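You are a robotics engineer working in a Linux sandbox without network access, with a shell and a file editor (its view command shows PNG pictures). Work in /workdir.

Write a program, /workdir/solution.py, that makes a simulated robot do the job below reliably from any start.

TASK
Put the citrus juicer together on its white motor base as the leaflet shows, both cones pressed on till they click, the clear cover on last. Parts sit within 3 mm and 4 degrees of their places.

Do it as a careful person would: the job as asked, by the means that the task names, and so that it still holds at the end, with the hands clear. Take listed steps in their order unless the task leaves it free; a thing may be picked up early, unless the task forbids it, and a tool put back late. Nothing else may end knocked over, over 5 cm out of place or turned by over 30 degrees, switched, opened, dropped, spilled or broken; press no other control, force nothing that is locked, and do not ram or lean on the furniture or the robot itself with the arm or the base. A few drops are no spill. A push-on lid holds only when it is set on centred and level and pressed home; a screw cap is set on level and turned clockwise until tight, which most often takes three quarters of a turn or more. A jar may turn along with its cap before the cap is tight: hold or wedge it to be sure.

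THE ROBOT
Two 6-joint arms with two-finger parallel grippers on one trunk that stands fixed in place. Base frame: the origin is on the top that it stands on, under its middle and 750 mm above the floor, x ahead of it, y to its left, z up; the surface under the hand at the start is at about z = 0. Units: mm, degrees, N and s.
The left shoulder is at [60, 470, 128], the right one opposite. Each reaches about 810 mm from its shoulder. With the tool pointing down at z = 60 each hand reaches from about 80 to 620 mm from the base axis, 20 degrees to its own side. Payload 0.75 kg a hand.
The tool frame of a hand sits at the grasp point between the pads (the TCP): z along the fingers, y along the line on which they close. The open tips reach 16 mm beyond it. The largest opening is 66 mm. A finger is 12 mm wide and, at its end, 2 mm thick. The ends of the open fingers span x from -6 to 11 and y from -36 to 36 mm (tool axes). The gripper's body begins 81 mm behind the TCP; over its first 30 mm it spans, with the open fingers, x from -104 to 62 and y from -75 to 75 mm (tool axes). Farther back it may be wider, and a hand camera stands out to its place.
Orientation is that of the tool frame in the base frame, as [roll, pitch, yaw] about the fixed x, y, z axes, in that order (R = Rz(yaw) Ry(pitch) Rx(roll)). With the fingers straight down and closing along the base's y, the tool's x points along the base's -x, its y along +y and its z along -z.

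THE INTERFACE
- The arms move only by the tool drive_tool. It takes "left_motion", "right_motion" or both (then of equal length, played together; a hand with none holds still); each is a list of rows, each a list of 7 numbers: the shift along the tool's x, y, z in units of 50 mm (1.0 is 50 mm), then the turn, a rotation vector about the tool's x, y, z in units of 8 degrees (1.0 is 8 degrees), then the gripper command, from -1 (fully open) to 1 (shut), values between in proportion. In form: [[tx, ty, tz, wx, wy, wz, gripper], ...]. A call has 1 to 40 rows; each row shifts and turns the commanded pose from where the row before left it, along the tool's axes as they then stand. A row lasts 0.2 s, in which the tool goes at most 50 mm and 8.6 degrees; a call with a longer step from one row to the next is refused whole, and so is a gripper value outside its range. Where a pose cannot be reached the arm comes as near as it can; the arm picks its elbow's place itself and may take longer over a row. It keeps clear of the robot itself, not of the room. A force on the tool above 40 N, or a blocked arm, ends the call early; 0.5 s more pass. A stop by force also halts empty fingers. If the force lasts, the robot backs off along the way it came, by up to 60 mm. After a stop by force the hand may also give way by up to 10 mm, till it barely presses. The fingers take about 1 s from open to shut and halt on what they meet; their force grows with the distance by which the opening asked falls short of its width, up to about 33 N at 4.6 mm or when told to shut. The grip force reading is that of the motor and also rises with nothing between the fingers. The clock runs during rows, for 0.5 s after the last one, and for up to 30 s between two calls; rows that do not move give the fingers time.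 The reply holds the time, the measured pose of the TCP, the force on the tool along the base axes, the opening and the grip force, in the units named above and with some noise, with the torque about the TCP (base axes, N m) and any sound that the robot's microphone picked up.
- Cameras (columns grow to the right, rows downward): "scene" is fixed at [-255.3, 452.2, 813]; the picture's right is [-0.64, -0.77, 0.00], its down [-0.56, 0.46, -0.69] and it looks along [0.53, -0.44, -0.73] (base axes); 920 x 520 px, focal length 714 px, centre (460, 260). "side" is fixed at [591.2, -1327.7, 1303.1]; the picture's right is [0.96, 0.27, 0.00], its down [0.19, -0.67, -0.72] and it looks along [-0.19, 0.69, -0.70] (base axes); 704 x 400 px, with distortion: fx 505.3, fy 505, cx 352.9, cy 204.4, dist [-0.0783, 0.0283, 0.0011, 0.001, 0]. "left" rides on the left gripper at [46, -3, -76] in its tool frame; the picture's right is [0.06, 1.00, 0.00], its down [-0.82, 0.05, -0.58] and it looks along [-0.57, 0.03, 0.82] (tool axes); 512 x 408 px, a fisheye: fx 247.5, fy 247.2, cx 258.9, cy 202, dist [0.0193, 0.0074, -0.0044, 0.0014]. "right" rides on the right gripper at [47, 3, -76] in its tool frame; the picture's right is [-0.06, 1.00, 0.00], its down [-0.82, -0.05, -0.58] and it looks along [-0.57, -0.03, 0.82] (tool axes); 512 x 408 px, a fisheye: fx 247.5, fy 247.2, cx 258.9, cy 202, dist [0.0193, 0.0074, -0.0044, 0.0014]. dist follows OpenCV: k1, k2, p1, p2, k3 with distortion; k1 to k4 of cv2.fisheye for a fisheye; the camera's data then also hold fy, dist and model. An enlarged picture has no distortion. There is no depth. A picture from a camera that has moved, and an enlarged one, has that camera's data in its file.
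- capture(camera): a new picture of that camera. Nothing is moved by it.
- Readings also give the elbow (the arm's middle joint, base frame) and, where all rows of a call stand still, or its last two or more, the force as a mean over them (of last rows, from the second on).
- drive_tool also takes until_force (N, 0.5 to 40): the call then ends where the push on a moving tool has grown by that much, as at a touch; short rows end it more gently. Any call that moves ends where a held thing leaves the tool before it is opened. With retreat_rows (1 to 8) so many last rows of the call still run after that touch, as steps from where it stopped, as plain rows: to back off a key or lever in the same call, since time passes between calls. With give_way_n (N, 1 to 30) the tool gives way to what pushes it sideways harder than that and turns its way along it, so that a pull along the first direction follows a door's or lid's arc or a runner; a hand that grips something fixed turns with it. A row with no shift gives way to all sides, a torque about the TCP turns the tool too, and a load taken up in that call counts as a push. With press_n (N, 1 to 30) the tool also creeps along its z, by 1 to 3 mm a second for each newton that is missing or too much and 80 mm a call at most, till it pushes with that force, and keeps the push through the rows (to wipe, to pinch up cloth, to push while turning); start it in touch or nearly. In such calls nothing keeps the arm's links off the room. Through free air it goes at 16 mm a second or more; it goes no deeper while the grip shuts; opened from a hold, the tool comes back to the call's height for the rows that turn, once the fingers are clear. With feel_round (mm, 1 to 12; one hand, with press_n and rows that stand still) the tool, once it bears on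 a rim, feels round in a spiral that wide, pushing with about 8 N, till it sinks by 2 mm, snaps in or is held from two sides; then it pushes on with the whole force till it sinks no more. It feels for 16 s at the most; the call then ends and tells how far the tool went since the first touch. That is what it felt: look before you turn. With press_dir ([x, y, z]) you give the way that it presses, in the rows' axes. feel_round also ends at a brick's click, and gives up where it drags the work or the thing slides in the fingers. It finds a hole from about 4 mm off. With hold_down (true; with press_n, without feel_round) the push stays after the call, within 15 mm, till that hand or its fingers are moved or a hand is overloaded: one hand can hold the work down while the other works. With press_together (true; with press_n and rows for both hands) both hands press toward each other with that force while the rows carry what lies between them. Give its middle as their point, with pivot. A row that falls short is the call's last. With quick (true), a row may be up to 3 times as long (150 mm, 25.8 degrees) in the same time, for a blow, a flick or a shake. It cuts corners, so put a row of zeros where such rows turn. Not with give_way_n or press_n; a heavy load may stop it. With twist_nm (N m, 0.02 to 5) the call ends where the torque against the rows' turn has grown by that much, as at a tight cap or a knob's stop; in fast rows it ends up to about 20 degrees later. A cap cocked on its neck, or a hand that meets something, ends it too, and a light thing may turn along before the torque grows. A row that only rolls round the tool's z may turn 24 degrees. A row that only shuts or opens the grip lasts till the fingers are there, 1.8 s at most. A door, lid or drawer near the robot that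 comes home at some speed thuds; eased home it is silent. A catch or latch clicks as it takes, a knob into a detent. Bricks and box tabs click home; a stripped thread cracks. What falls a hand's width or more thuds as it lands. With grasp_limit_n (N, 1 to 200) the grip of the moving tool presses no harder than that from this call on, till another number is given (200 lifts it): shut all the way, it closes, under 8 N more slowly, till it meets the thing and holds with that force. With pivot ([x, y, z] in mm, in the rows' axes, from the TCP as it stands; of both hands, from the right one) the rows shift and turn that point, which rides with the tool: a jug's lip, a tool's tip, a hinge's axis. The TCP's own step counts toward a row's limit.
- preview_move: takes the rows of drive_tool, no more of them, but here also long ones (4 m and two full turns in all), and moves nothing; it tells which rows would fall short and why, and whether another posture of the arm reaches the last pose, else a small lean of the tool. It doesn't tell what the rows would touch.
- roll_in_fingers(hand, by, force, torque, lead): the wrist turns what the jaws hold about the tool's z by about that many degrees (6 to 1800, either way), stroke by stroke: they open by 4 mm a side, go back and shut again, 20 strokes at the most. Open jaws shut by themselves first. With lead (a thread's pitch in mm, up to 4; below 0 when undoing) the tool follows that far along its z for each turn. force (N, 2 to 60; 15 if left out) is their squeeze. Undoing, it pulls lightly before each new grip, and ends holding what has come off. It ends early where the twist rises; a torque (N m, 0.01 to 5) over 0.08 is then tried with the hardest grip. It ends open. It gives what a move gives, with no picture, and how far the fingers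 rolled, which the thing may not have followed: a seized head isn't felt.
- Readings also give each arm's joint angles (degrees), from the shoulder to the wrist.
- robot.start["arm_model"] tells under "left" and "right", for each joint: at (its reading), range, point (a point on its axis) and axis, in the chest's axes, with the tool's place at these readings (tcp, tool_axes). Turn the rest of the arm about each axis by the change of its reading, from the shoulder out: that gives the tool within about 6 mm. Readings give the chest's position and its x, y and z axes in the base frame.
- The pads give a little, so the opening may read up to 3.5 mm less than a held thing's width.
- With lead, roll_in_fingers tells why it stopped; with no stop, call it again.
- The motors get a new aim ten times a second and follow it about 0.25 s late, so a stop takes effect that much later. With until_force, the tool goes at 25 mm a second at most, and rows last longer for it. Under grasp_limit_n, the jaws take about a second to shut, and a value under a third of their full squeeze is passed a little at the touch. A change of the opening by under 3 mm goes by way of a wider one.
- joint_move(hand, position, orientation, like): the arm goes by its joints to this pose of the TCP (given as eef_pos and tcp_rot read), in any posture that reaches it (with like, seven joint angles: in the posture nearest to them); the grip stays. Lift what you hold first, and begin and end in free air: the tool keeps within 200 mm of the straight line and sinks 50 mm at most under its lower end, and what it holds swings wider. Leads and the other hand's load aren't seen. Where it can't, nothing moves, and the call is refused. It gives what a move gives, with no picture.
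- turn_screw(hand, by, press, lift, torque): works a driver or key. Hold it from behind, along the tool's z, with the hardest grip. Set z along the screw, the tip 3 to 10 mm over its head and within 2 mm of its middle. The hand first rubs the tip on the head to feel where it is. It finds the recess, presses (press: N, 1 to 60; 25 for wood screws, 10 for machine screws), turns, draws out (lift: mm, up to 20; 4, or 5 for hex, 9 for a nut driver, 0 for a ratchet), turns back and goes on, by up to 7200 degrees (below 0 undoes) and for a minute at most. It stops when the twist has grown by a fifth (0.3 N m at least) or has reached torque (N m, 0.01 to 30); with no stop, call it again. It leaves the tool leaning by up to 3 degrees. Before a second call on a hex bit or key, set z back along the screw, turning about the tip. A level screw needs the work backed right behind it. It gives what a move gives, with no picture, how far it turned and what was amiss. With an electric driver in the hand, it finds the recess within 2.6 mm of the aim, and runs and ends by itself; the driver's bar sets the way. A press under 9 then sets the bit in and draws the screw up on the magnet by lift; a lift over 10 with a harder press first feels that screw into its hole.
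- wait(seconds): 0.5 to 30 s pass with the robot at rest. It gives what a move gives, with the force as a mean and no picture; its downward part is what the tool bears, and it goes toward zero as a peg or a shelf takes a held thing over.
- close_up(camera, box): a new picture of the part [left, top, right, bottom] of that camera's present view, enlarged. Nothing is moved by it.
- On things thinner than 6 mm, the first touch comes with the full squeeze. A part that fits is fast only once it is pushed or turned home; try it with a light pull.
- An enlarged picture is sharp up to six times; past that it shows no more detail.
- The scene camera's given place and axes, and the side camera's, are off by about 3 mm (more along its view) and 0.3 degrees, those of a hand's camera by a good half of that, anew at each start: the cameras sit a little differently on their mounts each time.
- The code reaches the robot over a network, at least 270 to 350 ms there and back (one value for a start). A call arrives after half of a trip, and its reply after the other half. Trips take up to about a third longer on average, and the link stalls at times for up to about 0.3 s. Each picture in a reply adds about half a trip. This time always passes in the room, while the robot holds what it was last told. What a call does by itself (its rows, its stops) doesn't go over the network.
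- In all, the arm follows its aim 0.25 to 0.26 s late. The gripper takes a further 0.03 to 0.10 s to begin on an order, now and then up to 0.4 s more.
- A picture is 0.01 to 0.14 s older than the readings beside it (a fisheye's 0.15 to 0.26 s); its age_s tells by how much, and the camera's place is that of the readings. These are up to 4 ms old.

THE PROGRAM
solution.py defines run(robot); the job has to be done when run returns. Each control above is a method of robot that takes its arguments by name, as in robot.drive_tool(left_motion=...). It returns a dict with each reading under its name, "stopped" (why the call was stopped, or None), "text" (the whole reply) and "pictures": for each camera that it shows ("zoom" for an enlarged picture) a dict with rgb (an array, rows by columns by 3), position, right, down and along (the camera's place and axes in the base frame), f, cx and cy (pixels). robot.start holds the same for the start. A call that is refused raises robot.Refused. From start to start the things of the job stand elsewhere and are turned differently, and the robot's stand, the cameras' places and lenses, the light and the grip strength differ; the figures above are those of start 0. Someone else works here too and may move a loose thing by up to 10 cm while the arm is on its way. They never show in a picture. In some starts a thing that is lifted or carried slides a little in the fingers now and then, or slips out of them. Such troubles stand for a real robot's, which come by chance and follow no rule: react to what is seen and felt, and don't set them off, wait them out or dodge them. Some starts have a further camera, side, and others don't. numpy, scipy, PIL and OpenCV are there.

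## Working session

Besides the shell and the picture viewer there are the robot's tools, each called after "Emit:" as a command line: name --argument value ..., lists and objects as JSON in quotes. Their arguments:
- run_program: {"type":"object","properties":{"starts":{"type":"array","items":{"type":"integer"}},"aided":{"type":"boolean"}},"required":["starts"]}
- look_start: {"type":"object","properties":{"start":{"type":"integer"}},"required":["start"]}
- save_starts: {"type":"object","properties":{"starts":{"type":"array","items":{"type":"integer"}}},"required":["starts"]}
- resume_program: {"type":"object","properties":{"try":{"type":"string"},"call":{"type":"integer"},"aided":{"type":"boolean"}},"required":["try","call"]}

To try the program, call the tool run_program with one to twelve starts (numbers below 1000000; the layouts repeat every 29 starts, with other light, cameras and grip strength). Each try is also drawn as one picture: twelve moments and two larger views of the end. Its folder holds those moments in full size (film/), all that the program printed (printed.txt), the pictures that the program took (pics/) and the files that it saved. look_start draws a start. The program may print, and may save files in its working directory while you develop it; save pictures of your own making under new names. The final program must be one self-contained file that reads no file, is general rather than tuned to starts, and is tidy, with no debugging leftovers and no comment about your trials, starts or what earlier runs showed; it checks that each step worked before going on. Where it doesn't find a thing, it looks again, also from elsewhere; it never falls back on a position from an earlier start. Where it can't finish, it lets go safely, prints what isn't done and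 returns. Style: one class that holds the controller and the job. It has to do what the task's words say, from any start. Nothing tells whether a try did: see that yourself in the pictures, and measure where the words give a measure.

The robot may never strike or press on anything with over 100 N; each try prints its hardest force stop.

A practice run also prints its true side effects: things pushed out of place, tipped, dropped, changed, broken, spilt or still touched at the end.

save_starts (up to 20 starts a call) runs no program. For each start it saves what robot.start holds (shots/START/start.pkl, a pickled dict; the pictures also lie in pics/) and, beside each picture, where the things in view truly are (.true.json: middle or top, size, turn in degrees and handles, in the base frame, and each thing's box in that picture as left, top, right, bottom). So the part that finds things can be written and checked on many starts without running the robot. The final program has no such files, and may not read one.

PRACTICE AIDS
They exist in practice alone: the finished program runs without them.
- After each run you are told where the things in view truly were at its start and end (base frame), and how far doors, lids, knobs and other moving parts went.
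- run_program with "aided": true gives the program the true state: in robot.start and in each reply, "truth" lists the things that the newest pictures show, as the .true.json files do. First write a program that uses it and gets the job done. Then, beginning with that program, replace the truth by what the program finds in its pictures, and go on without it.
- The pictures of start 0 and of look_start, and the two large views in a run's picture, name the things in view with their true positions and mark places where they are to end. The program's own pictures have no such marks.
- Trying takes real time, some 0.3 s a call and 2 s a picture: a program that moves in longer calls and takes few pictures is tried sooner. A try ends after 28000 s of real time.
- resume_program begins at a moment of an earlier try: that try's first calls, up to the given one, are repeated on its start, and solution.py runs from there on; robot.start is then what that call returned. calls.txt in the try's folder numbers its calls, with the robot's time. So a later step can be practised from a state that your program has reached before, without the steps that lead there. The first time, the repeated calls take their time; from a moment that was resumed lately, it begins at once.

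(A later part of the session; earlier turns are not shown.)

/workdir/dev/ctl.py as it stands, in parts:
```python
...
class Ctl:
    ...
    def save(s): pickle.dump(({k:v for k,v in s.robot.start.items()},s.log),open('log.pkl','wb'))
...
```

Emit:
run_program --starts '[71,72,73,74,75,76,77,78,79,80,81,82]'

```text
start 71: the program ran to its end; ended at 696 s after 376 calls; force stops 0; side effects: none; picture: runs/034_start71/film.png
truly, at the start (base frame, mm): juicer motor base middle [217.0, -45.0, 29.0], turned -96.0 degrees; drive spindle middle [334.0, -34.0, 48.0], turned 59.0 degrees; juicer jug middle [229.0, 166.0, 30.0], turned 87.0 degrees; pulp strainer middle [155.0, -240.0, 11.0], turned -53.0 degrees; pulp sweep middle [543.0, 243.0, 8.0], turned -36.0 degrees; juicer cover middle [282.0, -436.0, 40.0], turned 10.0 degrees; small juicing cone middle [356.0, -220.0, 17.0], turned -119.0 degrees; large juicing cone middle [358.0, 49.0, 24.0], turned 63.0 degrees; leaflet middle [545.0, -111.0, 133.0], turned -96.0 degrees; pepper mill knob middle [298.0, 390.0, 9.0], turned 90.0 degrees; mill spring middle [218.0, 370.0, 8.0], turned 90.0 degrees; pepper mill foot middle [213.0, 443.0, 10.0], turned 90.0 degrees; pepper grinder ring middle [313.0, 465.0, 7.0], turned 90.0 degrees; pepper mill body middle [233.0, 530.0, 44.0], turned 90.0 degrees
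truly, at the end (base frame, mm): juicer motor base middle [217.0, -45.0, 29.0], turned -96.0 degrees; drive spindle middle [217.0, -45.0, 86.0], turned 68.0 degrees; juicer jug middle [213.0, -61.0, 82.0], turned 75.0 degrees; pulp strainer middle [217.0, -46.0, 111.0], turned -54.0 degrees; pulp sweep middle [219.0, -57.0, 112.0], turned -75.0 degrees; juicer cover middle [218.0, -47.0, 156.0], turned 51.0 degrees; small juicing cone middle [217.0, -45.0, 139.0], turned -101.0 degrees; large juicing cone middle [217.0, -45.0, 149.0], turned 40.0 degrees; pepper mill body middle [233.0, 530.0, 44.0], turned 90.0 degrees; pepper grinder ring middle [313.0, 465.0, 7.0], turned 90.0 degrees; pepper mill knob middle [298.0, 390.0, 9.0], turned 90.0 degrees; pepper mill head middle [333.0, 553.0, 17.0], turned -90.0 degrees; pepper mill foot middle [213.0, 443.0, 10.0], turned 90.0 degrees; mill spring middle [218.0, 370.0, 8.0], turned 90.0 degrees; pepper grinder shaft middle [348.0, 645.0, 69.0], turned -90.0 degrees; salt grinder shaft middle [348.0, 705.0, 69.0], turned -90.0 degrees

start 72: the program ran to its end; ended at 914 s after 475 calls; force stops 0; side effects: none; picture: runs/034_start72/film.png
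truly, at the start (base frame, mm): juicer motor base middle [186.0, -2.0, 29.0], turned -85.0 degrees; drive spindle middle [314.0, -36.0, 48.0], turned 58.0 degrees; juicer jug middle [255.0, 170.0, 30.0], turned -174.0 degrees; pulp strainer middle [158.0, -185.0, 11.0], turned 97.0 degrees; pulp sweep middle [395.0, 334.0, 8.0], turned -99.0 degrees; juicer cover middle [246.0, -372.0, 40.0], turned 73.0 degrees; small juicing cone middle [401.0, -286.0, 17.0], turned -94.0 degrees; large juicing cone middle [425.0, 75.0, 24.0], turned 89.0 degrees; leaflet middle [591.0, 25.0, 133.0], turned -94.0 degrees; mill spring middle [268.0, 420.0, 8.0], turned 90.0 degrees; pepper mill knob middle [348.0, 440.0, 9.0], turned 90.0 degrees; pepper mill foot middle [263.0, 493.0, 10.0], turned 90.0 degrees; pepper grinder ring middle [363.0, 515.0, 7.0], turned 90.0 degrees
truly, at the end (base frame, mm): juicer motor base middle [186.0, -2.0, 29.0], turned -85.0 degrees; drive spindle middle [187.0, -2.0, 86.0], turned 80.0 degrees; juicer jug middle [201.0, 0.0, 82.0], turned -173.0 degrees; pulp strainer middle [186.0, -2.0, 111.0], turned 102.0 degrees; pulp sweep middle [175.0, 1.0, 112.0], turned 167.0 degrees; juicer cover middle [185.0, -3.0, 156.0], turned 27.0 degrees; small juicing cone middle [187.0, -2.0, 139.0], turned -48.0 degrees; large juicing cone middle [187.0, -2.0, 149.0], turned 59.0 degrees; pepper mill knob middle [348.0, 440.0, 9.0], turned 90.0 degrees; mill spring middle [268.0, 420.0, 8.0], turned 90.0 degrees; pepper mill body middle [283.0, 580.0, 44.0], turned 90.0 degrees; pepper mill foot middle [263.0, 493.0, 10.0], turned 90.0 degrees; pepper grinder ring middle [363.0, 515.0, 7.0], turned 90.0 degrees; pepper mill head middle [383.0,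 603.0, 17.0], turned -90.0 degrees; spinach cannelloni middle [212.0, -672.0, 22.0], turned -91.0 degrees; pepper grinder shaft middle [398.0, 695.0, 69.0], turned -90.0 degrees
Setback with the jug: the left arm was stopped (stopped in row 1 (left hand): the held thing left the tool; the commanded pose is now the measured one).

start 73: the program ran to its end; ended at 736 s after 412 calls; force stops 0; side effects: none; picture: runs/034_start73/film.png
truly, at the start (base frame, mm): juicer motor base middle [262.0, -67.0, 29.0], turned -83.0 degrees; drive spindle middle [421.0, -35.0, 48.0], turned 54.0 degrees; juicer jug middle [256.0, 94.0, 30.0], turned 177.0 degrees; pulp strainer middle [199.0, -244.0, 11.0], turned 163.0 degrees; pulp sweep middle [408.0, 264.0, 8.0], turned -87.0 degrees; juicer cover middle [510.0, -430.0, 40.0], turned -133.0 degrees; small juicing cone middle [270.0, -402.0, 17.0], turned 122.0 degrees; large juicing cone middle [411.0, 45.0, 24.0], turned 107.0 degrees; leaflet middle [585.0, -63.0, 133.0], turned -93.0 degrees; mill spring middle [268.0, 370.0, 8.0], turned 90.0 degrees; pepper mill knob middle [348.0, 390.0, 9.0], turned 90.0 degrees; pepper mill foot middle [263.0, 443.0, 10.0], turned 90.0 degrees; pepper grinder ring middle [363.0, 465.0, 7.0], turned 90.0 degrees
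truly, at the end (base frame, mm): juicer motor base middle [262.0, -67.0, 29.0], turned -83.0 degrees; drive spindle middle [262.0, -68.0, 86.0], turned 69.0 degrees; juicer jug middle [271.0, -80.0, 82.0], turned 126.0 degrees; pulp strainer middle [262.0, -67.0, 111.0], turned 158.0 degrees; pulp sweep middle [249.0, -65.0, 112.0], turned 167.0 degrees; juicer cover middle [261.0, -67.0, 156.0], turned -80.0 degrees; small juicing cone middle [262.0, -68.0, 139.0], turned 167.0 degrees; large juicing cone middle [262.0, -68.0, 149.0], turned 77.0 degrees; pepper mill body middle [283.0, 530.0, 44.0], turned 90.0 degrees; pepper mill foot middle [263.0, 443.0, 10.0], turned 90.0 degrees; pepper mill knob middle [348.0, 390.0, 9.0], turned 90.0 degrees; pepper grinder ring middle [363.0, 465.0, 7.0], turned 90.0 degrees; mill spring middle [268.0, 370.0, 8.0], turned 90.0 degrees; pepper mill head middle [383.0, 553.0, 17.0], turned -90.0 degrees; pepper grinder shaft middle [398.0, 645.0, 69.0], turned -90.0 degrees; mill caddy middle [289.0, 675.0, 9.0], turned -90.0 degrees

start 74: the program ran to its end; ended at 813 s after 442 calls; force stops 0; side effects: none; picture: runs/034_start74/film.png
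truly, at the start (base frame, mm): juicer motor base middle [258.0, -36.0, 29.0], turned 6.0 degrees; drive spindle middle [373.0, 15.0, 48.0], turned 77.0 degrees; juicer jug middle [233.0, 153.0, 30.0], turned -149.0 degrees; pulp strainer middle [145.0, -214.0, 11.0], turned 69.0 degrees; pulp sweep middle [342.0, 326.0, 8.0], turned -90.0 degrees; juicer cover middle [398.0, -412.0, 40.0], turned 171.0 degrees; small juicing cone middle [326.0, -200.0, 17.0], turned -91.0 degrees; large juicing cone middle [499.0, 300.0, 24.0], turned 92.0 degrees; leaflet middle [580.0, -16.0, 133.0], turned -89.0 degrees; mill spring middle [268.0, 420.0, 8.0], turned 90.0 degrees; pepper mill knob middle [348.0, 440.0, 9.0], turned 90.0 degrees; pepper mill foot middle [263.0, 493.0, 10.0], turned 90.0 degrees; pepper grinder ring middle [363.0, 515.0, 7.0], turned 90.0 degrees
truly, at the end (base frame, mm): juicer motor base middle [258.0, -36.0, 29.0], turned 6.0 degrees; drive spindle middle [258.0, -36.0, 86.0], turned 61.0 degrees; juicer jug middle [273.0, -32.0, 82.0], turned -164.0 degrees; pulp strainer middle [258.0, -37.0, 111.0], turned 134.0 degrees; pulp sweep middle [246.0, -33.0, 112.0], turned 167.0 degrees; juicer cover middle [258.0, -37.0, 156.0], turned -129.0 degrees; small juicing cone middle [258.0, -36.0, 139.0], turned -74.0 degrees; large juicing cone middle [258.0, -36.0, 149.0], turned 41.0 degrees; pepper mill body middle [283.0, 580.0, 44.0], turned 90.0 degrees; mill spring middle [268.0, 420.0, 8.0], turned 90.0 degrees; pepper mill knob middle [348.0, 440.0, 9.0], turned 90.0 degrees; pepper mill foot middle [263.0, 493.0, 10.0], turned 90.0 degrees; pepper grinder ring middle [363.0, 515.0, 7.0], turned 90.0 degrees; pepper mill head middle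 [383.0, 603.0, 17.0], turned -90.0 degrees; pepper grinder shaft middle [398.0, 695.0, 69.0], turned -90.0 degrees; spinach cannelloni middle [212.0, -672.0, 22.0], turned -91.0 degrees
Setback with the strainer: the strainer is no longer where it stood.

start 75: the program ran to its end; ended at 760 s after 404 calls; force stops 0; side effects: none; picture: runs/034_start75/film.png
truly, at the start (base frame, mm): juicer motor base middle [243.0, -45.0, 29.0], turned -90.0 degrees; drive spindle middle [357.0, -29.0, 48.0], turned 88.0 degrees; juicer jug middle [269.0, 149.0, 30.0], turned -172.0 degrees; pulp strainer middle [220.0, -211.0, 11.0], turned 94.0 degrees; pulp sweep middle [187.0, 305.0, 8.0], turned 88.0 degrees; juicer cover middle [332.0, -392.0, 40.0], turned 141.0 degrees; small juicing cone middle [346.0, -158.0, 17.0], turned 83.0 degrees; large juicing cone middle [366.0, 31.0, 24.0], turned 93.0 degrees; leaflet middle [540.0, -38.0, 133.0], turned -98.0 degrees; mill spring middle [218.0, 370.0, 8.0], turned 90.0 degrees; pepper mill knob middle [298.0, 390.0, 9.0], turned 90.0 degrees; pepper mill foot middle [213.0, 443.0, 10.0], turned 90.0 degrees; pepper grinder ring middle [313.0, 465.0, 7.0], turned 90.0 degrees; pepper mill body middle [233.0, 530.0, 44.0], turned 90.0 degrees; pepper mill head middle [333.0, 553.0, 17.0], turned -90.0 degrees
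truly, at the end (base frame, mm): juicer motor base middle [243.0, -45.0, 29.0], turned -90.0 degrees; drive spindle middle [242.0, -45.0, 86.0], turned 77.0 degrees; juicer jug middle [258.0, -47.0, 82.0], turned 175.0 degrees; pulp strainer middle [242.0, -45.0, 111.0], turned 102.0 degrees; pulp sweep middle [230.0, -45.0, 112.0], turned 180.0 degrees; juicer cover middle [241.0, -45.0, 156.0], turned -177.0 degrees; small juicing cone middle [242.0, -45.0, 139.0], turned 178.0 degrees; large juicing cone middle [242.0, -45.0, 149.0], turned 72.0 degrees; pepper mill body middle [233.0, 530.0, 44.0], turned 90.0 degrees; pepper grinder ring middle [313.0, 465.0, 7.0], turned 90.0 degrees; pepper mill knob middle [298.0, 390.0, 9.0], turned 90.0 degrees; pepper mill head middle [333.0, 553.0, 17.0], turned -90.0 degrees; pepper mill foot middle [213.0, 443.0, 10.0], turned 90.0 degrees; mill spring middle [218.0, 370.0, 8.0], turned 90.0 degrees; pepper grinder shaft middle [348.0, 645.0, 69.0], turned -90.0 degrees; salt grinder shaft middle [348.0, 705.0, 69.0], turned -90.0 degrees

start 76: the program ran to its end; ended at 735 s after 369 calls; force stops 0; side effects: none; picture: runs/034_start76/film.png
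truly, at the start (base frame, mm): juicer motor base middle [241.0, -1.0, 29.0], turned -3.0 degrees; drive spindle middle [354.0, -28.0, 48.0], turned 88.0 degrees; juicer jug middle [270.0, 165.0, 30.0], turned -179.0 degrees; pulp strainer middle [223.0, -197.0, 11.0], turned 100.0 degrees; pulp sweep middle [320.0, 328.0, 8.0], turned 94.0 degrees; juicer cover middle [266.0, -393.0, 40.0], turned 52.0 degrees; small juicing cone middle [371.0, -127.0, 17.0], turned 68.0 degrees; large juicing cone middle [406.0, 108.0, 24.0], turned 90.0 degrees; leaflet middle [580.0, 20.0, 133.0], turned -99.0 degrees; mill spring middle [268.0, 420.0, 8.0], turned 90.0 degrees; pepper mill knob middle [348.0, 440.0, 9.0], turned 90.0 degrees; pepper mill foot middle [263.0, 493.0, 10.0], turned 90.0 degrees; pepper grinder ring middle [363.0, 515.0, 7.0], turned 90.0 degrees; pepper mill body middle [283.0, 580.0, 44.0], turned 90.0 degrees
truly, at the end (base frame, mm): juicer motor base middle [241.0, -1.0, 29.0], turned -3.0 degrees; drive spindle middle [241.0, -1.0, 86.0], turned 99.0 degrees; juicer jug middle [257.0, -6.0, 82.0], turned 163.0 degrees; pulp strainer middle [242.0, -1.0, 111.0], turned 118.0 degrees; pulp sweep middle [249.0, 7.0, 112.0], turned 45.0 degrees; juicer cover middle [241.0, -2.0, 156.0], turned 3.0 degrees; small juicing cone middle [241.0, -1.0, 139.0], turned 77.0 degrees; large juicing cone middle [241.0, -1.0, 149.0], turned 59.0 degrees; pepper mill knob middle [348.0, 440.0, 9.0], turned 90.0 degrees; pepper mill body middle [283.0, 580.0, 44.0], turned 90.0 degrees; mill spring middle [268.0, 420.0, 8.0], turned 90.0 degrees; pepper mill foot middle [263.0, 493.0, 10.0], turned 90.0 degrees; pepper grinder ring middle [363.0, 515.0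, 7.0], turned 90.0 degrees; pepper mill head middle [383.0, 603.0, 17.0], turned -90.0 degrees; spinach cannelloni middle [212.0, -672.0, 22.0], turned -91.0 degrees; pepper grinder shaft middle [398.0, 695.0, 69.0], turned -90.0 degrees

start 77: the program ran to its end; ended at 703 s after 382 calls; force stops 0; side effects: none; picture: runs/034_start77/film.png
truly, at the start (base frame, mm): juicer motor base middle [213.0, -64.0, 29.0], turned -95.0 degrees; drive spindle middle [390.0, -39.0, 48.0], turned 84.0 degrees; juicer jug middle [218.0, 174.0, 30.0], turned 172.0 degrees; pulp strainer middle [205.0, -236.0, 11.0], turned 90.0 degrees; pulp sweep middle [443.0, 320.0, 8.0], turned -173.0 degrees; juicer cover middle [328.0, -481.0, 40.0], turned 127.0 degrees; small juicing cone middle [346.0, -157.0, 17.0], turned 50.0 degrees; large juicing cone middle [383.0, 71.0, 24.0], turned 102.0 degrees; leaflet middle [557.0, -29.0, 133.0], turned -89.0 degrees; mill spring middle [218.0, 370.0, 8.0], turned 90.0 degrees; pepper mill knob middle [298.0, 390.0, 9.0], turned 90.0 degrees; pepper mill foot middle [213.0, 443.0, 10.0], turned 90.0 degrees; pepper grinder ring middle [313.0, 465.0, 7.0], turned 90.0 degrees; pepper mill body middle [233.0, 530.0, 44.0], turned 90.0 degrees; pepper mill head middle [333.0, 553.0, 17.0], turned -90.0 degrees
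truly, at the end (base frame, mm): juicer motor base middle [213.0, -64.0, 29.0], turned -95.0 degrees; drive spindle middle [213.0, -63.0, 86.0], turned 106.0 degrees; juicer jug middle [228.0, -68.0, 82.0], turned 163.0 degrees; pulp strainer middle [213.0, -63.0, 111.0], turned 90.0 degrees; pulp sweep middle [201.0, -60.0, 112.0], turned 165.0 degrees; juicer cover middle [213.0, -65.0, 156.0], turned -167.0 degrees; large juicing cone middle [213.0, -63.0, 149.0], turned 82.0 degrees; pepper mill body middle [233.0, 530.0, 44.0], turned 90.0 degrees; pepper grinder ring middle [313.0, 465.0, 7.0], turned 90.0 degrees; pepper mill knob middle [298.0, 390.0, 9.0], turned 90.0 degrees; pepper mill foot middle [213.0, 443.0, 10.0], turned 90.0 degrees; pepper mill head middle [333.0, 553.0, 17.0], turned -90.0 degrees; mill spring middle [218.0, 370.0, 8.0], turned 90.0 degrees; pepper grinder shaft middle [348.0, 645.0, 69.0], turned -90.0 degrees; salt grinder shaft middle [348.0, 705.0, 69.0], turned -90.0 degrees; shaft holder middle [348.0, 675.0, 6.0], turned -90.0 degrees

start 78: the program ran to its end; ended at 754 s after 396 calls; force stops 0; side effects: none; picture: runs/034_start78/film.png
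truly, at the start (base frame, mm): juicer motor base middle [224.0, -54.0, 29.0], turned -90.0 degrees; drive spindle middle [348.0, -42.0, 48.0], turned 79.0 degrees; juicer jug middle [328.0, 134.0, 30.0], turned 169.0 degrees; pulp strainer middle [254.0, -238.0, 11.0], turned 91.0 degrees; pulp sweep middle [329.0, 308.0, 8.0], turned 65.0 degrees; juicer cover middle [374.0, -442.0, 40.0], turned 156.0 degrees; small juicing cone middle [389.0, -166.0, 17.0], turned 169.0 degrees; large juicing cone middle [367.0, 20.0, 24.0], turned 89.0 degrees; leaflet middle [548.0, -62.0, 133.0], turned -86.0 degrees; mill spring middle [218.0, 370.0, 8.0], turned 90.0 degrees; pepper mill knob middle [298.0, 390.0, 9.0], turned 90.0 degrees; pepper mill foot middle [213.0, 443.0, 10.0], turned 90.0 degrees; pepper grinder ring middle [313.0, 465.0, 7.0], turned 90.0 degrees; pepper mill body middle [233.0, 530.0, 44.0], turned 90.0 degrees
truly, at the end (base frame, mm): juicer motor base middle [224.0, -54.0, 29.0], turned -90.0 degrees; drive spindle middle [224.0, -54.0, 86.0], turned 96.0 degrees; juicer jug middle [238.0, -61.0, 82.0], turned 153.0 degrees; pulp strainer middle [224.0, -55.0, 111.0], turned 102.0 degrees; pulp sweep middle [233.0, -46.0, 112.0], turned 44.0 degrees; juicer cover middle [225.0, -55.0, 156.0], turned -146.0 degrees; small juicing cone middle [224.0, -54.0, 139.0], turned 177.0 degrees; large juicing cone middle [224.0, -54.0, 149.0], turned 92.0 degrees; pepper mill body middle [233.0, 530.0, 44.0], turned 90.0 degrees; pepper grinder ring middle [313.0, 465.0, 7.0], turned 90.0 degrees; pepper mill knob middle [298.0, 390.0, 9.0], turned 90.0 degrees; pepper mill foot middle [213.0, 443.0, 10.0], turned 90.0 degrees; pepper mill head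 middle [333.0, 553.0, 17.0], turned -90.0 degrees; mill spring middle [218.0, 370.0, 8.0], turned 90.0 degrees; pepper grinder shaft middle [348.0, 645.0, 69.0], turned -90.0 degrees; salt grinder shaft middle [348.0, 705.0, 69.0], turned -90.0 degrees

start 79: the program ran to its end; ended at 841 s after 440 calls; force stops 0; side effects: none; picture: runs/034_start79/film.png
truly, at the start (base frame, mm): juicer motor base middle [237.0, -53.0, 29.0], turned -91.0 degrees; drive spindle middle [297.0, -163.0, 48.0], turned 73.0 degrees; juicer jug middle [211.0, 157.0, 30.0], turned 166.0 degrees; pulp strainer middle [181.0, -246.0, 11.0], turned 96.0 degrees; pulp sweep middle [373.0, 330.0, 8.0], turned 92.0 degrees; juicer cover middle [378.0, -407.0, 40.0], turned 179.0 degrees; small juicing cone middle [367.0, -142.0, 17.0], turned 111.0 degrees; large juicing cone middle [355.0, 19.0, 24.0], turned 79.0 degrees; leaflet middle [547.0, -45.0, 133.0], turned -80.0 degrees; mill spring middle [218.0, 370.0, 8.0], turned 90.0 degrees; pepper mill knob middle [298.0, 390.0, 9.0], turned 90.0 degrees; pepper mill foot middle [213.0, 443.0, 10.0], turned 90.0 degrees; pepper grinder ring middle [313.0, 465.0, 7.0], turned 90.0 degrees; pepper mill body middle [233.0, 530.0, 44.0], turned 90.0 degrees; pepper mill head middle [333.0, 553.0, 17.0], turned -90.0 degrees
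truly, at the end (base frame, mm): juicer motor base middle [236.0, -53.0, 29.0], turned -91.0 degrees; drive spindle middle [236.0, -53.0, 86.0], turned 80.0 degrees; juicer jug middle [252.0, -57.0, 82.0], turned 167.0 degrees; pulp strainer middle [237.0, -53.0, 111.0], turned 37.0 degrees; pulp sweep middle [245.0, -44.0, 112.0], turned 44.0 degrees; juicer cover middle [236.0, -53.0, 156.0], turned -131.0 degrees; large juicing cone middle [236.0, -53.0, 149.0], turned 105.0 degrees; pepper mill body middle [233.0, 530.0, 44.0], turned 90.0 degrees; pepper grinder ring middle [313.0, 465.0, 7.0], turned 90.0 degrees; pepper mill knob middle [298.0, 390.0, 9.0], turned 90.0 degrees; pepper mill foot middle [213.0, 443.0, 10.0], turned 90.0 degrees; pepper mill head middle [333.0, 553.0, 17.0], turned -90.0 degrees; mill spring middle [218.0, 370.0, 8.0], turned 90.0 degrees; pepper grinder shaft middle [348.0, 645.0, 69.0], turned -90.0 degrees; salt grinder shaft middle [348.0, 705.0, 69.0], turned -90.0 degrees; shaft holder middle [348.0, 675.0, 6.0], turned -90.0 degrees
Setback with the strainer: the strainer is no longer where it stood.

start 80: the program ran to its end; ended at 687 s after 381 calls; force stops 0; side effects: none; picture: runs/034_start80/film.png
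truly, at the start (base frame, mm): juicer motor base middle [189.0, -104.0, 29.0], turned 3.0 degrees; drive spindle middle [327.0, -128.0, 48.0], turned 118.0 degrees; juicer jug middle [166.0, 129.0, 30.0], turned 163.0 degrees; pulp strainer middle [124.0, -275.0, 11.0], turned 84.0 degrees; pulp sweep middle [399.0, 266.0, 8.0], turned -62.0 degrees; juicer cover middle [267.0, -456.0, 40.0], turned 27.0 degrees; small juicing cone middle [359.0, -278.0, 17.0], turned -148.0 degrees; large juicing cone middle [388.0, 31.0, 24.0], turned 71.0 degrees; leaflet middle [550.0, -73.0, 133.0], turned -90.0 degrees; pepper mill knob middle [298.0, 390.0, 9.0], turned 90.0 degrees; mill spring middle [218.0, 370.0, 8.0], turned 90.0 degrees; pepper mill foot middle [213.0, 443.0, 10.0], turned 90.0 degrees; pepper grinder ring middle [313.0, 465.0, 7.0], turned 90.0 degrees
truly, at the end (base frame, mm): juicer motor base middle [189.0, -104.0, 29.0], turned 3.0 degrees; drive spindle middle [189.0, -103.0, 86.0], turned 143.0 degrees; juicer jug middle [202.0, -111.0, 82.0], turned 151.0 degrees; pulp strainer middle [189.0, -102.0, 111.0], turned 50.0 degrees; pulp sweep middle [192.0, -115.0, 112.0], turned -73.0 degrees; juicer cover middle [188.0, -104.0, 156.0], turned 32.0 degrees; small juicing cone middle [189.0, -103.0, 139.0], turned -105.0 degrees; large juicing cone middle [189.0, -103.0, 149.0], turned 89.0 degrees; pepper mill body middle [233.0, 530.0, 44.0], turned 90.0 degrees; pepper grinder ring middle [313.0, 465.0, 7.0], turned 90.0 degrees; pepper mill knob middle [298.0, 390.0, 9.0], turned 90.0 degrees; pepper mill head middle [333.0, 553.0, 17.0], turned -90.0 degrees; pepper mill foot middle [213.0, 443.0, 10.0], turned 90.0 degrees; mill spring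 middle [218.0, 370.0, 8.0], turned 90.0 degrees; pepper grinder shaft middle [348.0, 645.0, 69.0], turned -90.0 degrees; salt grinder shaft middle [348.0, 705.0, 69.0], turned -90.0 degrees

start 81: the program ran to its end; ended at 714 s after 373 calls; force stops 0; side effects: none; picture: runs/034_start81/film.png
truly, at the start (base frame, mm): juicer motor base middle [167.0, -41.0, 29.0], turned 83.0 degrees; drive spindle middle [307.0, -153.0, 48.0], turned 108.0 degrees; juicer jug middle [198.0, 149.0, 30.0], turned 170.0 degrees; pulp strainer middle [173.0, -220.0, 11.0], turned 98.0 degrees; pulp sweep middle [411.0, 273.0, 8.0], turned 4.0 degrees; juicer cover middle [278.0, -401.0, 40.0], turned -123.0 degrees; small juicing cone middle [387.0, -112.0, 17.0], turned -41.0 degrees; large juicing cone middle [360.0, 44.0, 24.0], turned 86.0 degrees; leaflet middle [540.0, -9.0, 133.0], turned -90.0 degrees; pepper mill knob middle [298.0, 390.0, 9.0], turned 90.0 degrees; mill spring middle [218.0, 370.0, 8.0], turned 90.0 degrees; pepper grinder ring middle [313.0, 465.0, 7.0], turned 90.0 degrees; pepper mill foot middle [213.0, 443.0, 10.0], turned 90.0 degrees; pepper mill body middle [233.0, 530.0, 44.0], turned 90.0 degrees; pepper mill head middle [333.0, 553.0, 17.0], turned -90.0 degrees
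truly, at the end (base frame, mm): juicer motor base middle [167.0, -41.0, 29.0], turned 83.0 degrees; drive spindle middle [166.0, -40.0, 86.0], turned 124.0 degrees; juicer jug middle [182.0, -45.0, 82.0], turned 165.0 degrees; pulp strainer middle [167.0, -41.0, 111.0], turned 81.0 degrees; pulp sweep middle [169.0, -52.0, 112.0], turned -76.0 degrees; juicer cover middle [166.0, -42.0, 156.0], turned -62.0 degrees; large juicing cone middle [166.0, -40.0, 149.0], turned 60.0 degrees; pepper mill body middle [233.0, 530.0, 44.0], turned 90.0 degrees; pepper grinder ring middle [313.0, 465.0, 7.0], turned 90.0 degrees; pepper mill knob middle [298.0, 390.0, 9.0], turned 90.0 degrees; pepper mill head middle [333.0, 553.0, 17.0], turned -90.0 degrees; pepper mill foot middle [213.0, 443.0, 10.0], turned 90.0 degrees; mill spring middle [218.0, 370.0, 8.0], turned 90.0 degrees; pepper grinder shaft middle [348.0, 645.0, 69.0], turned -90.0 degrees; salt grinder shaft middle [348.0, 705.0, 69.0], turned -90.0 degrees; leaflet middle [517.0, 675.0, 133.0], turned -90.0 degrees

start 82: the program ran to its end; ended at 801 s after 426 calls; force stops 0; side effects: none; picture: runs/034_start82/film.png
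truly, at the start (base frame, mm): juicer motor base middle [273.0, -4.0, 29.0], turned -91.0 degrees; drive spindle middle [386.0, -18.0, 48.0], turned 118.0 degrees; juicer jug middle [284.0, 183.0, 30.0], turned 169.0 degrees; pulp strainer middle [241.0, -193.0, 11.0], turned 73.0 degrees; pulp sweep middle [490.0, 338.0, 8.0], turned 54.0 degrees; juicer cover middle [243.0, -381.0, 40.0], turned 149.0 degrees; small juicing cone middle [380.0, -281.0, 17.0], turned 144.0 degrees; large juicing cone middle [400.0, 88.0, 24.0], turned 90.0 degrees; pepper mill knob middle [348.0, 440.0, 9.0], turned 90.0 degrees; mill spring middle [268.0, 420.0, 8.0], turned 90.0 degrees; pepper grinder ring middle [363.0, 515.0, 7.0], turned 90.0 degrees; pepper mill foot middle [263.0, 493.0, 10.0], turned 90.0 degrees; leaflet middle [583.0, 27.0, 133.0], turned -98.0 degrees; pepper mill body middle [283.0, 580.0, 44.0], turned 90.0 degrees; pepper mill head middle [383.0, 603.0, 17.0], turned -90.0 degrees
truly, at the end (base frame, mm): juicer motor base middle [273.0, -4.0, 29.0], turned -91.0 degrees; drive spindle middle [272.0, -4.0, 86.0], turned 132.0 degrees; juicer jug middle [287.0, -9.0, 82.0], turned 164.0 degrees; pulp strainer middle [272.0, -5.0, 111.0], turned 83.0 degrees; pulp sweep middle [278.0, 6.0, 112.0], turned 60.0 degrees; juicer cover middle [272.0, -5.0, 156.0], turned -48.0 degrees; small juicing cone middle [272.0, -4.0, 139.0], turned 169.0 degrees; large juicing cone middle [272.0, -4.0, 149.0], turned 117.0 degrees; pepper mill knob middle [348.0, 440.0, 9.0], turned 90.0 degrees; mill spring middle [268.0, 420.0, 8.0], turned 90.0 degrees; pepper mill body middle [283.0, 580.0, 44.0], turned 90.0 degrees; pepper mill foot middle [263.0,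 493.0, 10.0], turned 90.0 degrees; pepper grinder ring middle [363.0, 515.0, 7.0], turned 90.0 degrees; pepper mill head middle [383.0, 603.0, 17.0], turned -90.0 degrees; spinach cannelloni middle [212.0, -672.0, 22.0], turned -91.0 degrees; pepper grinder shaft middle [398.0, 695.0, 69.0], turned -90.0 degrees
```

```bash
cd /workdir; ls runs/034_start77 runs/034_start77/film; grep -c -i snap runs/034_start*/calls.txt; grep -n -i "left the tool\|stopped" runs/034_start72/calls.txt | head; sed -n 100,104p runs/034_start72/calls.txt; ls runs/034_start77/pics | tail -40 | grep png | tr '\n' ' '
```

```text
runs/034_start77:
calls.txt
film
film.png
pics
printed.txt
solution.py

runs/034_start77/film:
00_0s.png
01_26s.png
02_85s.png
03_108s.png
04_143s.png
05_183s.png
06_243s.png
07_305s.png
08_377s.png
09_477s.png
10_590s.png
11_703s.png
runs/034_start71/calls.txt:0
runs/034_start72/calls.txt:0
runs/034_start73/calls.txt:0
runs/034_start74/calls.txt:0
runs/034_start75/calls.txt:0
runs/034_start76/calls.txt:0
runs/034_start77/calls.txt:0
runs/034_start78/calls.txt:0
runs/034_start79/calls.txt:0
runs/034_start80/calls.txt:0
runs/034_start81/calls.txt:0
runs/034_start82/calls.txt:0
100 210.6 s drive_tool
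101 211.9 s drive_tool
102 213.3 s drive_tool
103 214.6 s drive_tool
104 215.9 s drive_tool
322_zoom.png 327_left.png 330_zoom.png 339_left.png 344_left.png 347_left.png 349_left.png 371_left.png 375_left.png 377_zoom.png 382_right.png 385_right.png 391_right.png 396_right.png 400_right.png 402_right.png 414_right.png 419_right.png 421_right.png 425_zoom.png 
```

View /workdir/runs/034_start72/film.png

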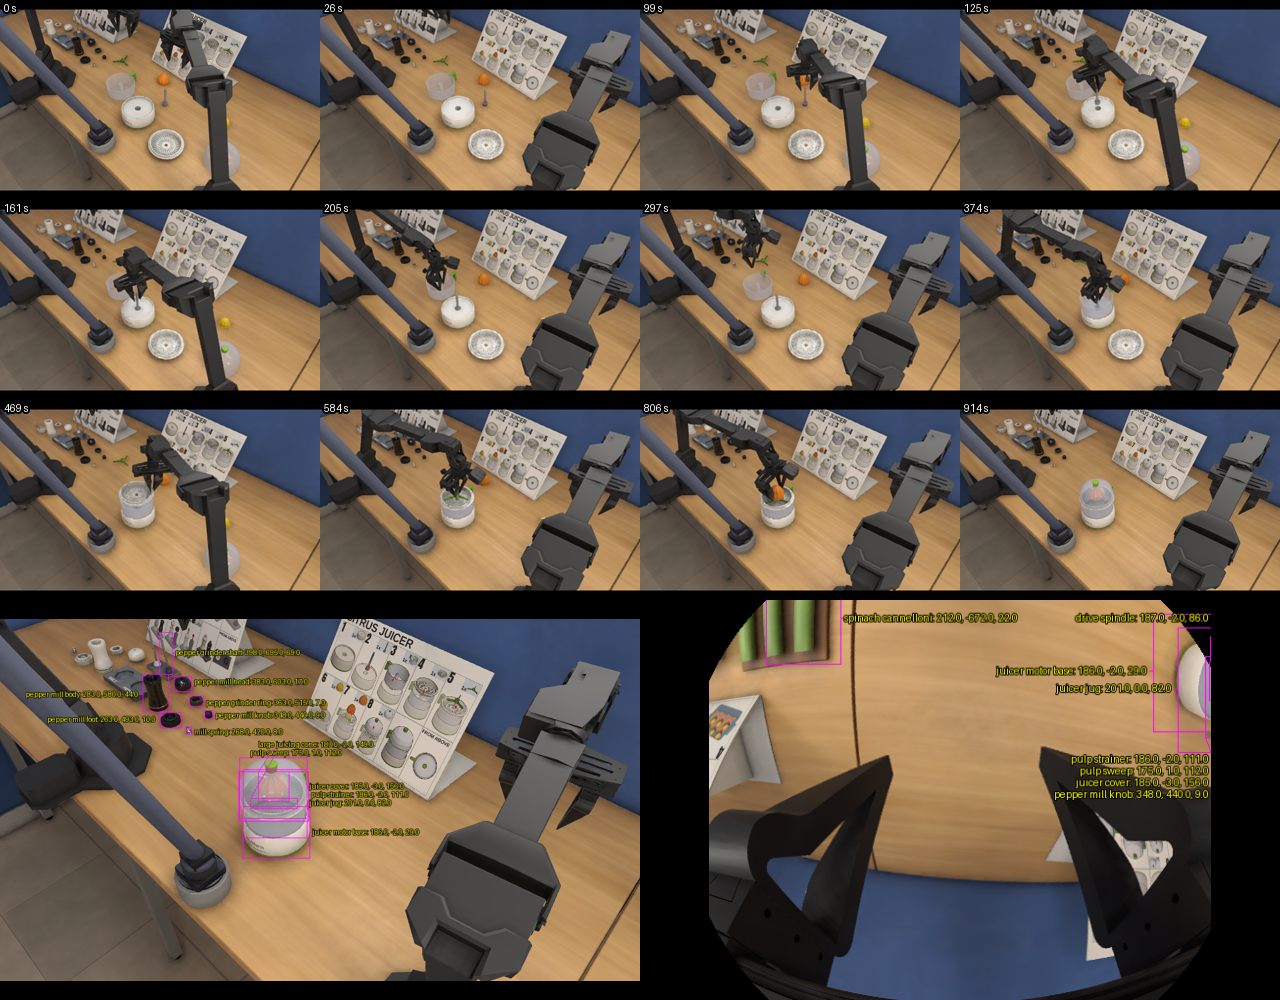

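```bash
cd /workdir; cat > dev/cones.py <<'E'
import sys,glob,numpy as np
from PIL import Image,ImageDraw
ims=[]
for r in sys.argv[1:]:
    fs=sorted(glob.glob(f'/workdir/runs/{r}/pics/*_zoom.png'))
    def yellow(f):
        a=np.asarray(Image.open(f).convert('RGB')).astype(float)+5
        y=(a[...,1]>1.9*a[...,2])&(a[...,1]>.8*a[...,0])&(a[...,0]>1.0*a[...,1])&(a[...,1]>90); w=(abs(a[...,2]/a[...,0]-1)<.2)&(a[...,0]>90)
        return y.mean()>.02 and w.mean()>.25
    f=[f for f in fs if yellow(f)][-1]
    im=Image.open(f).convert('RGB').resize((400,400)); ImageDraw.Draw(im).text((4,4),r+' '+f.split('/')[-1],fill=(255,0,0)); ims.append(im)
m=Image.new('RGB',(400*len(ims),400))
for i,im in enumerate(ims): m.paste(im,(400*i,0))
m.save('/workdir/pics/m.png')
E
python3 dev/cones.py 034_start77 034_start79 034_start81
```

```text
(no output)
```

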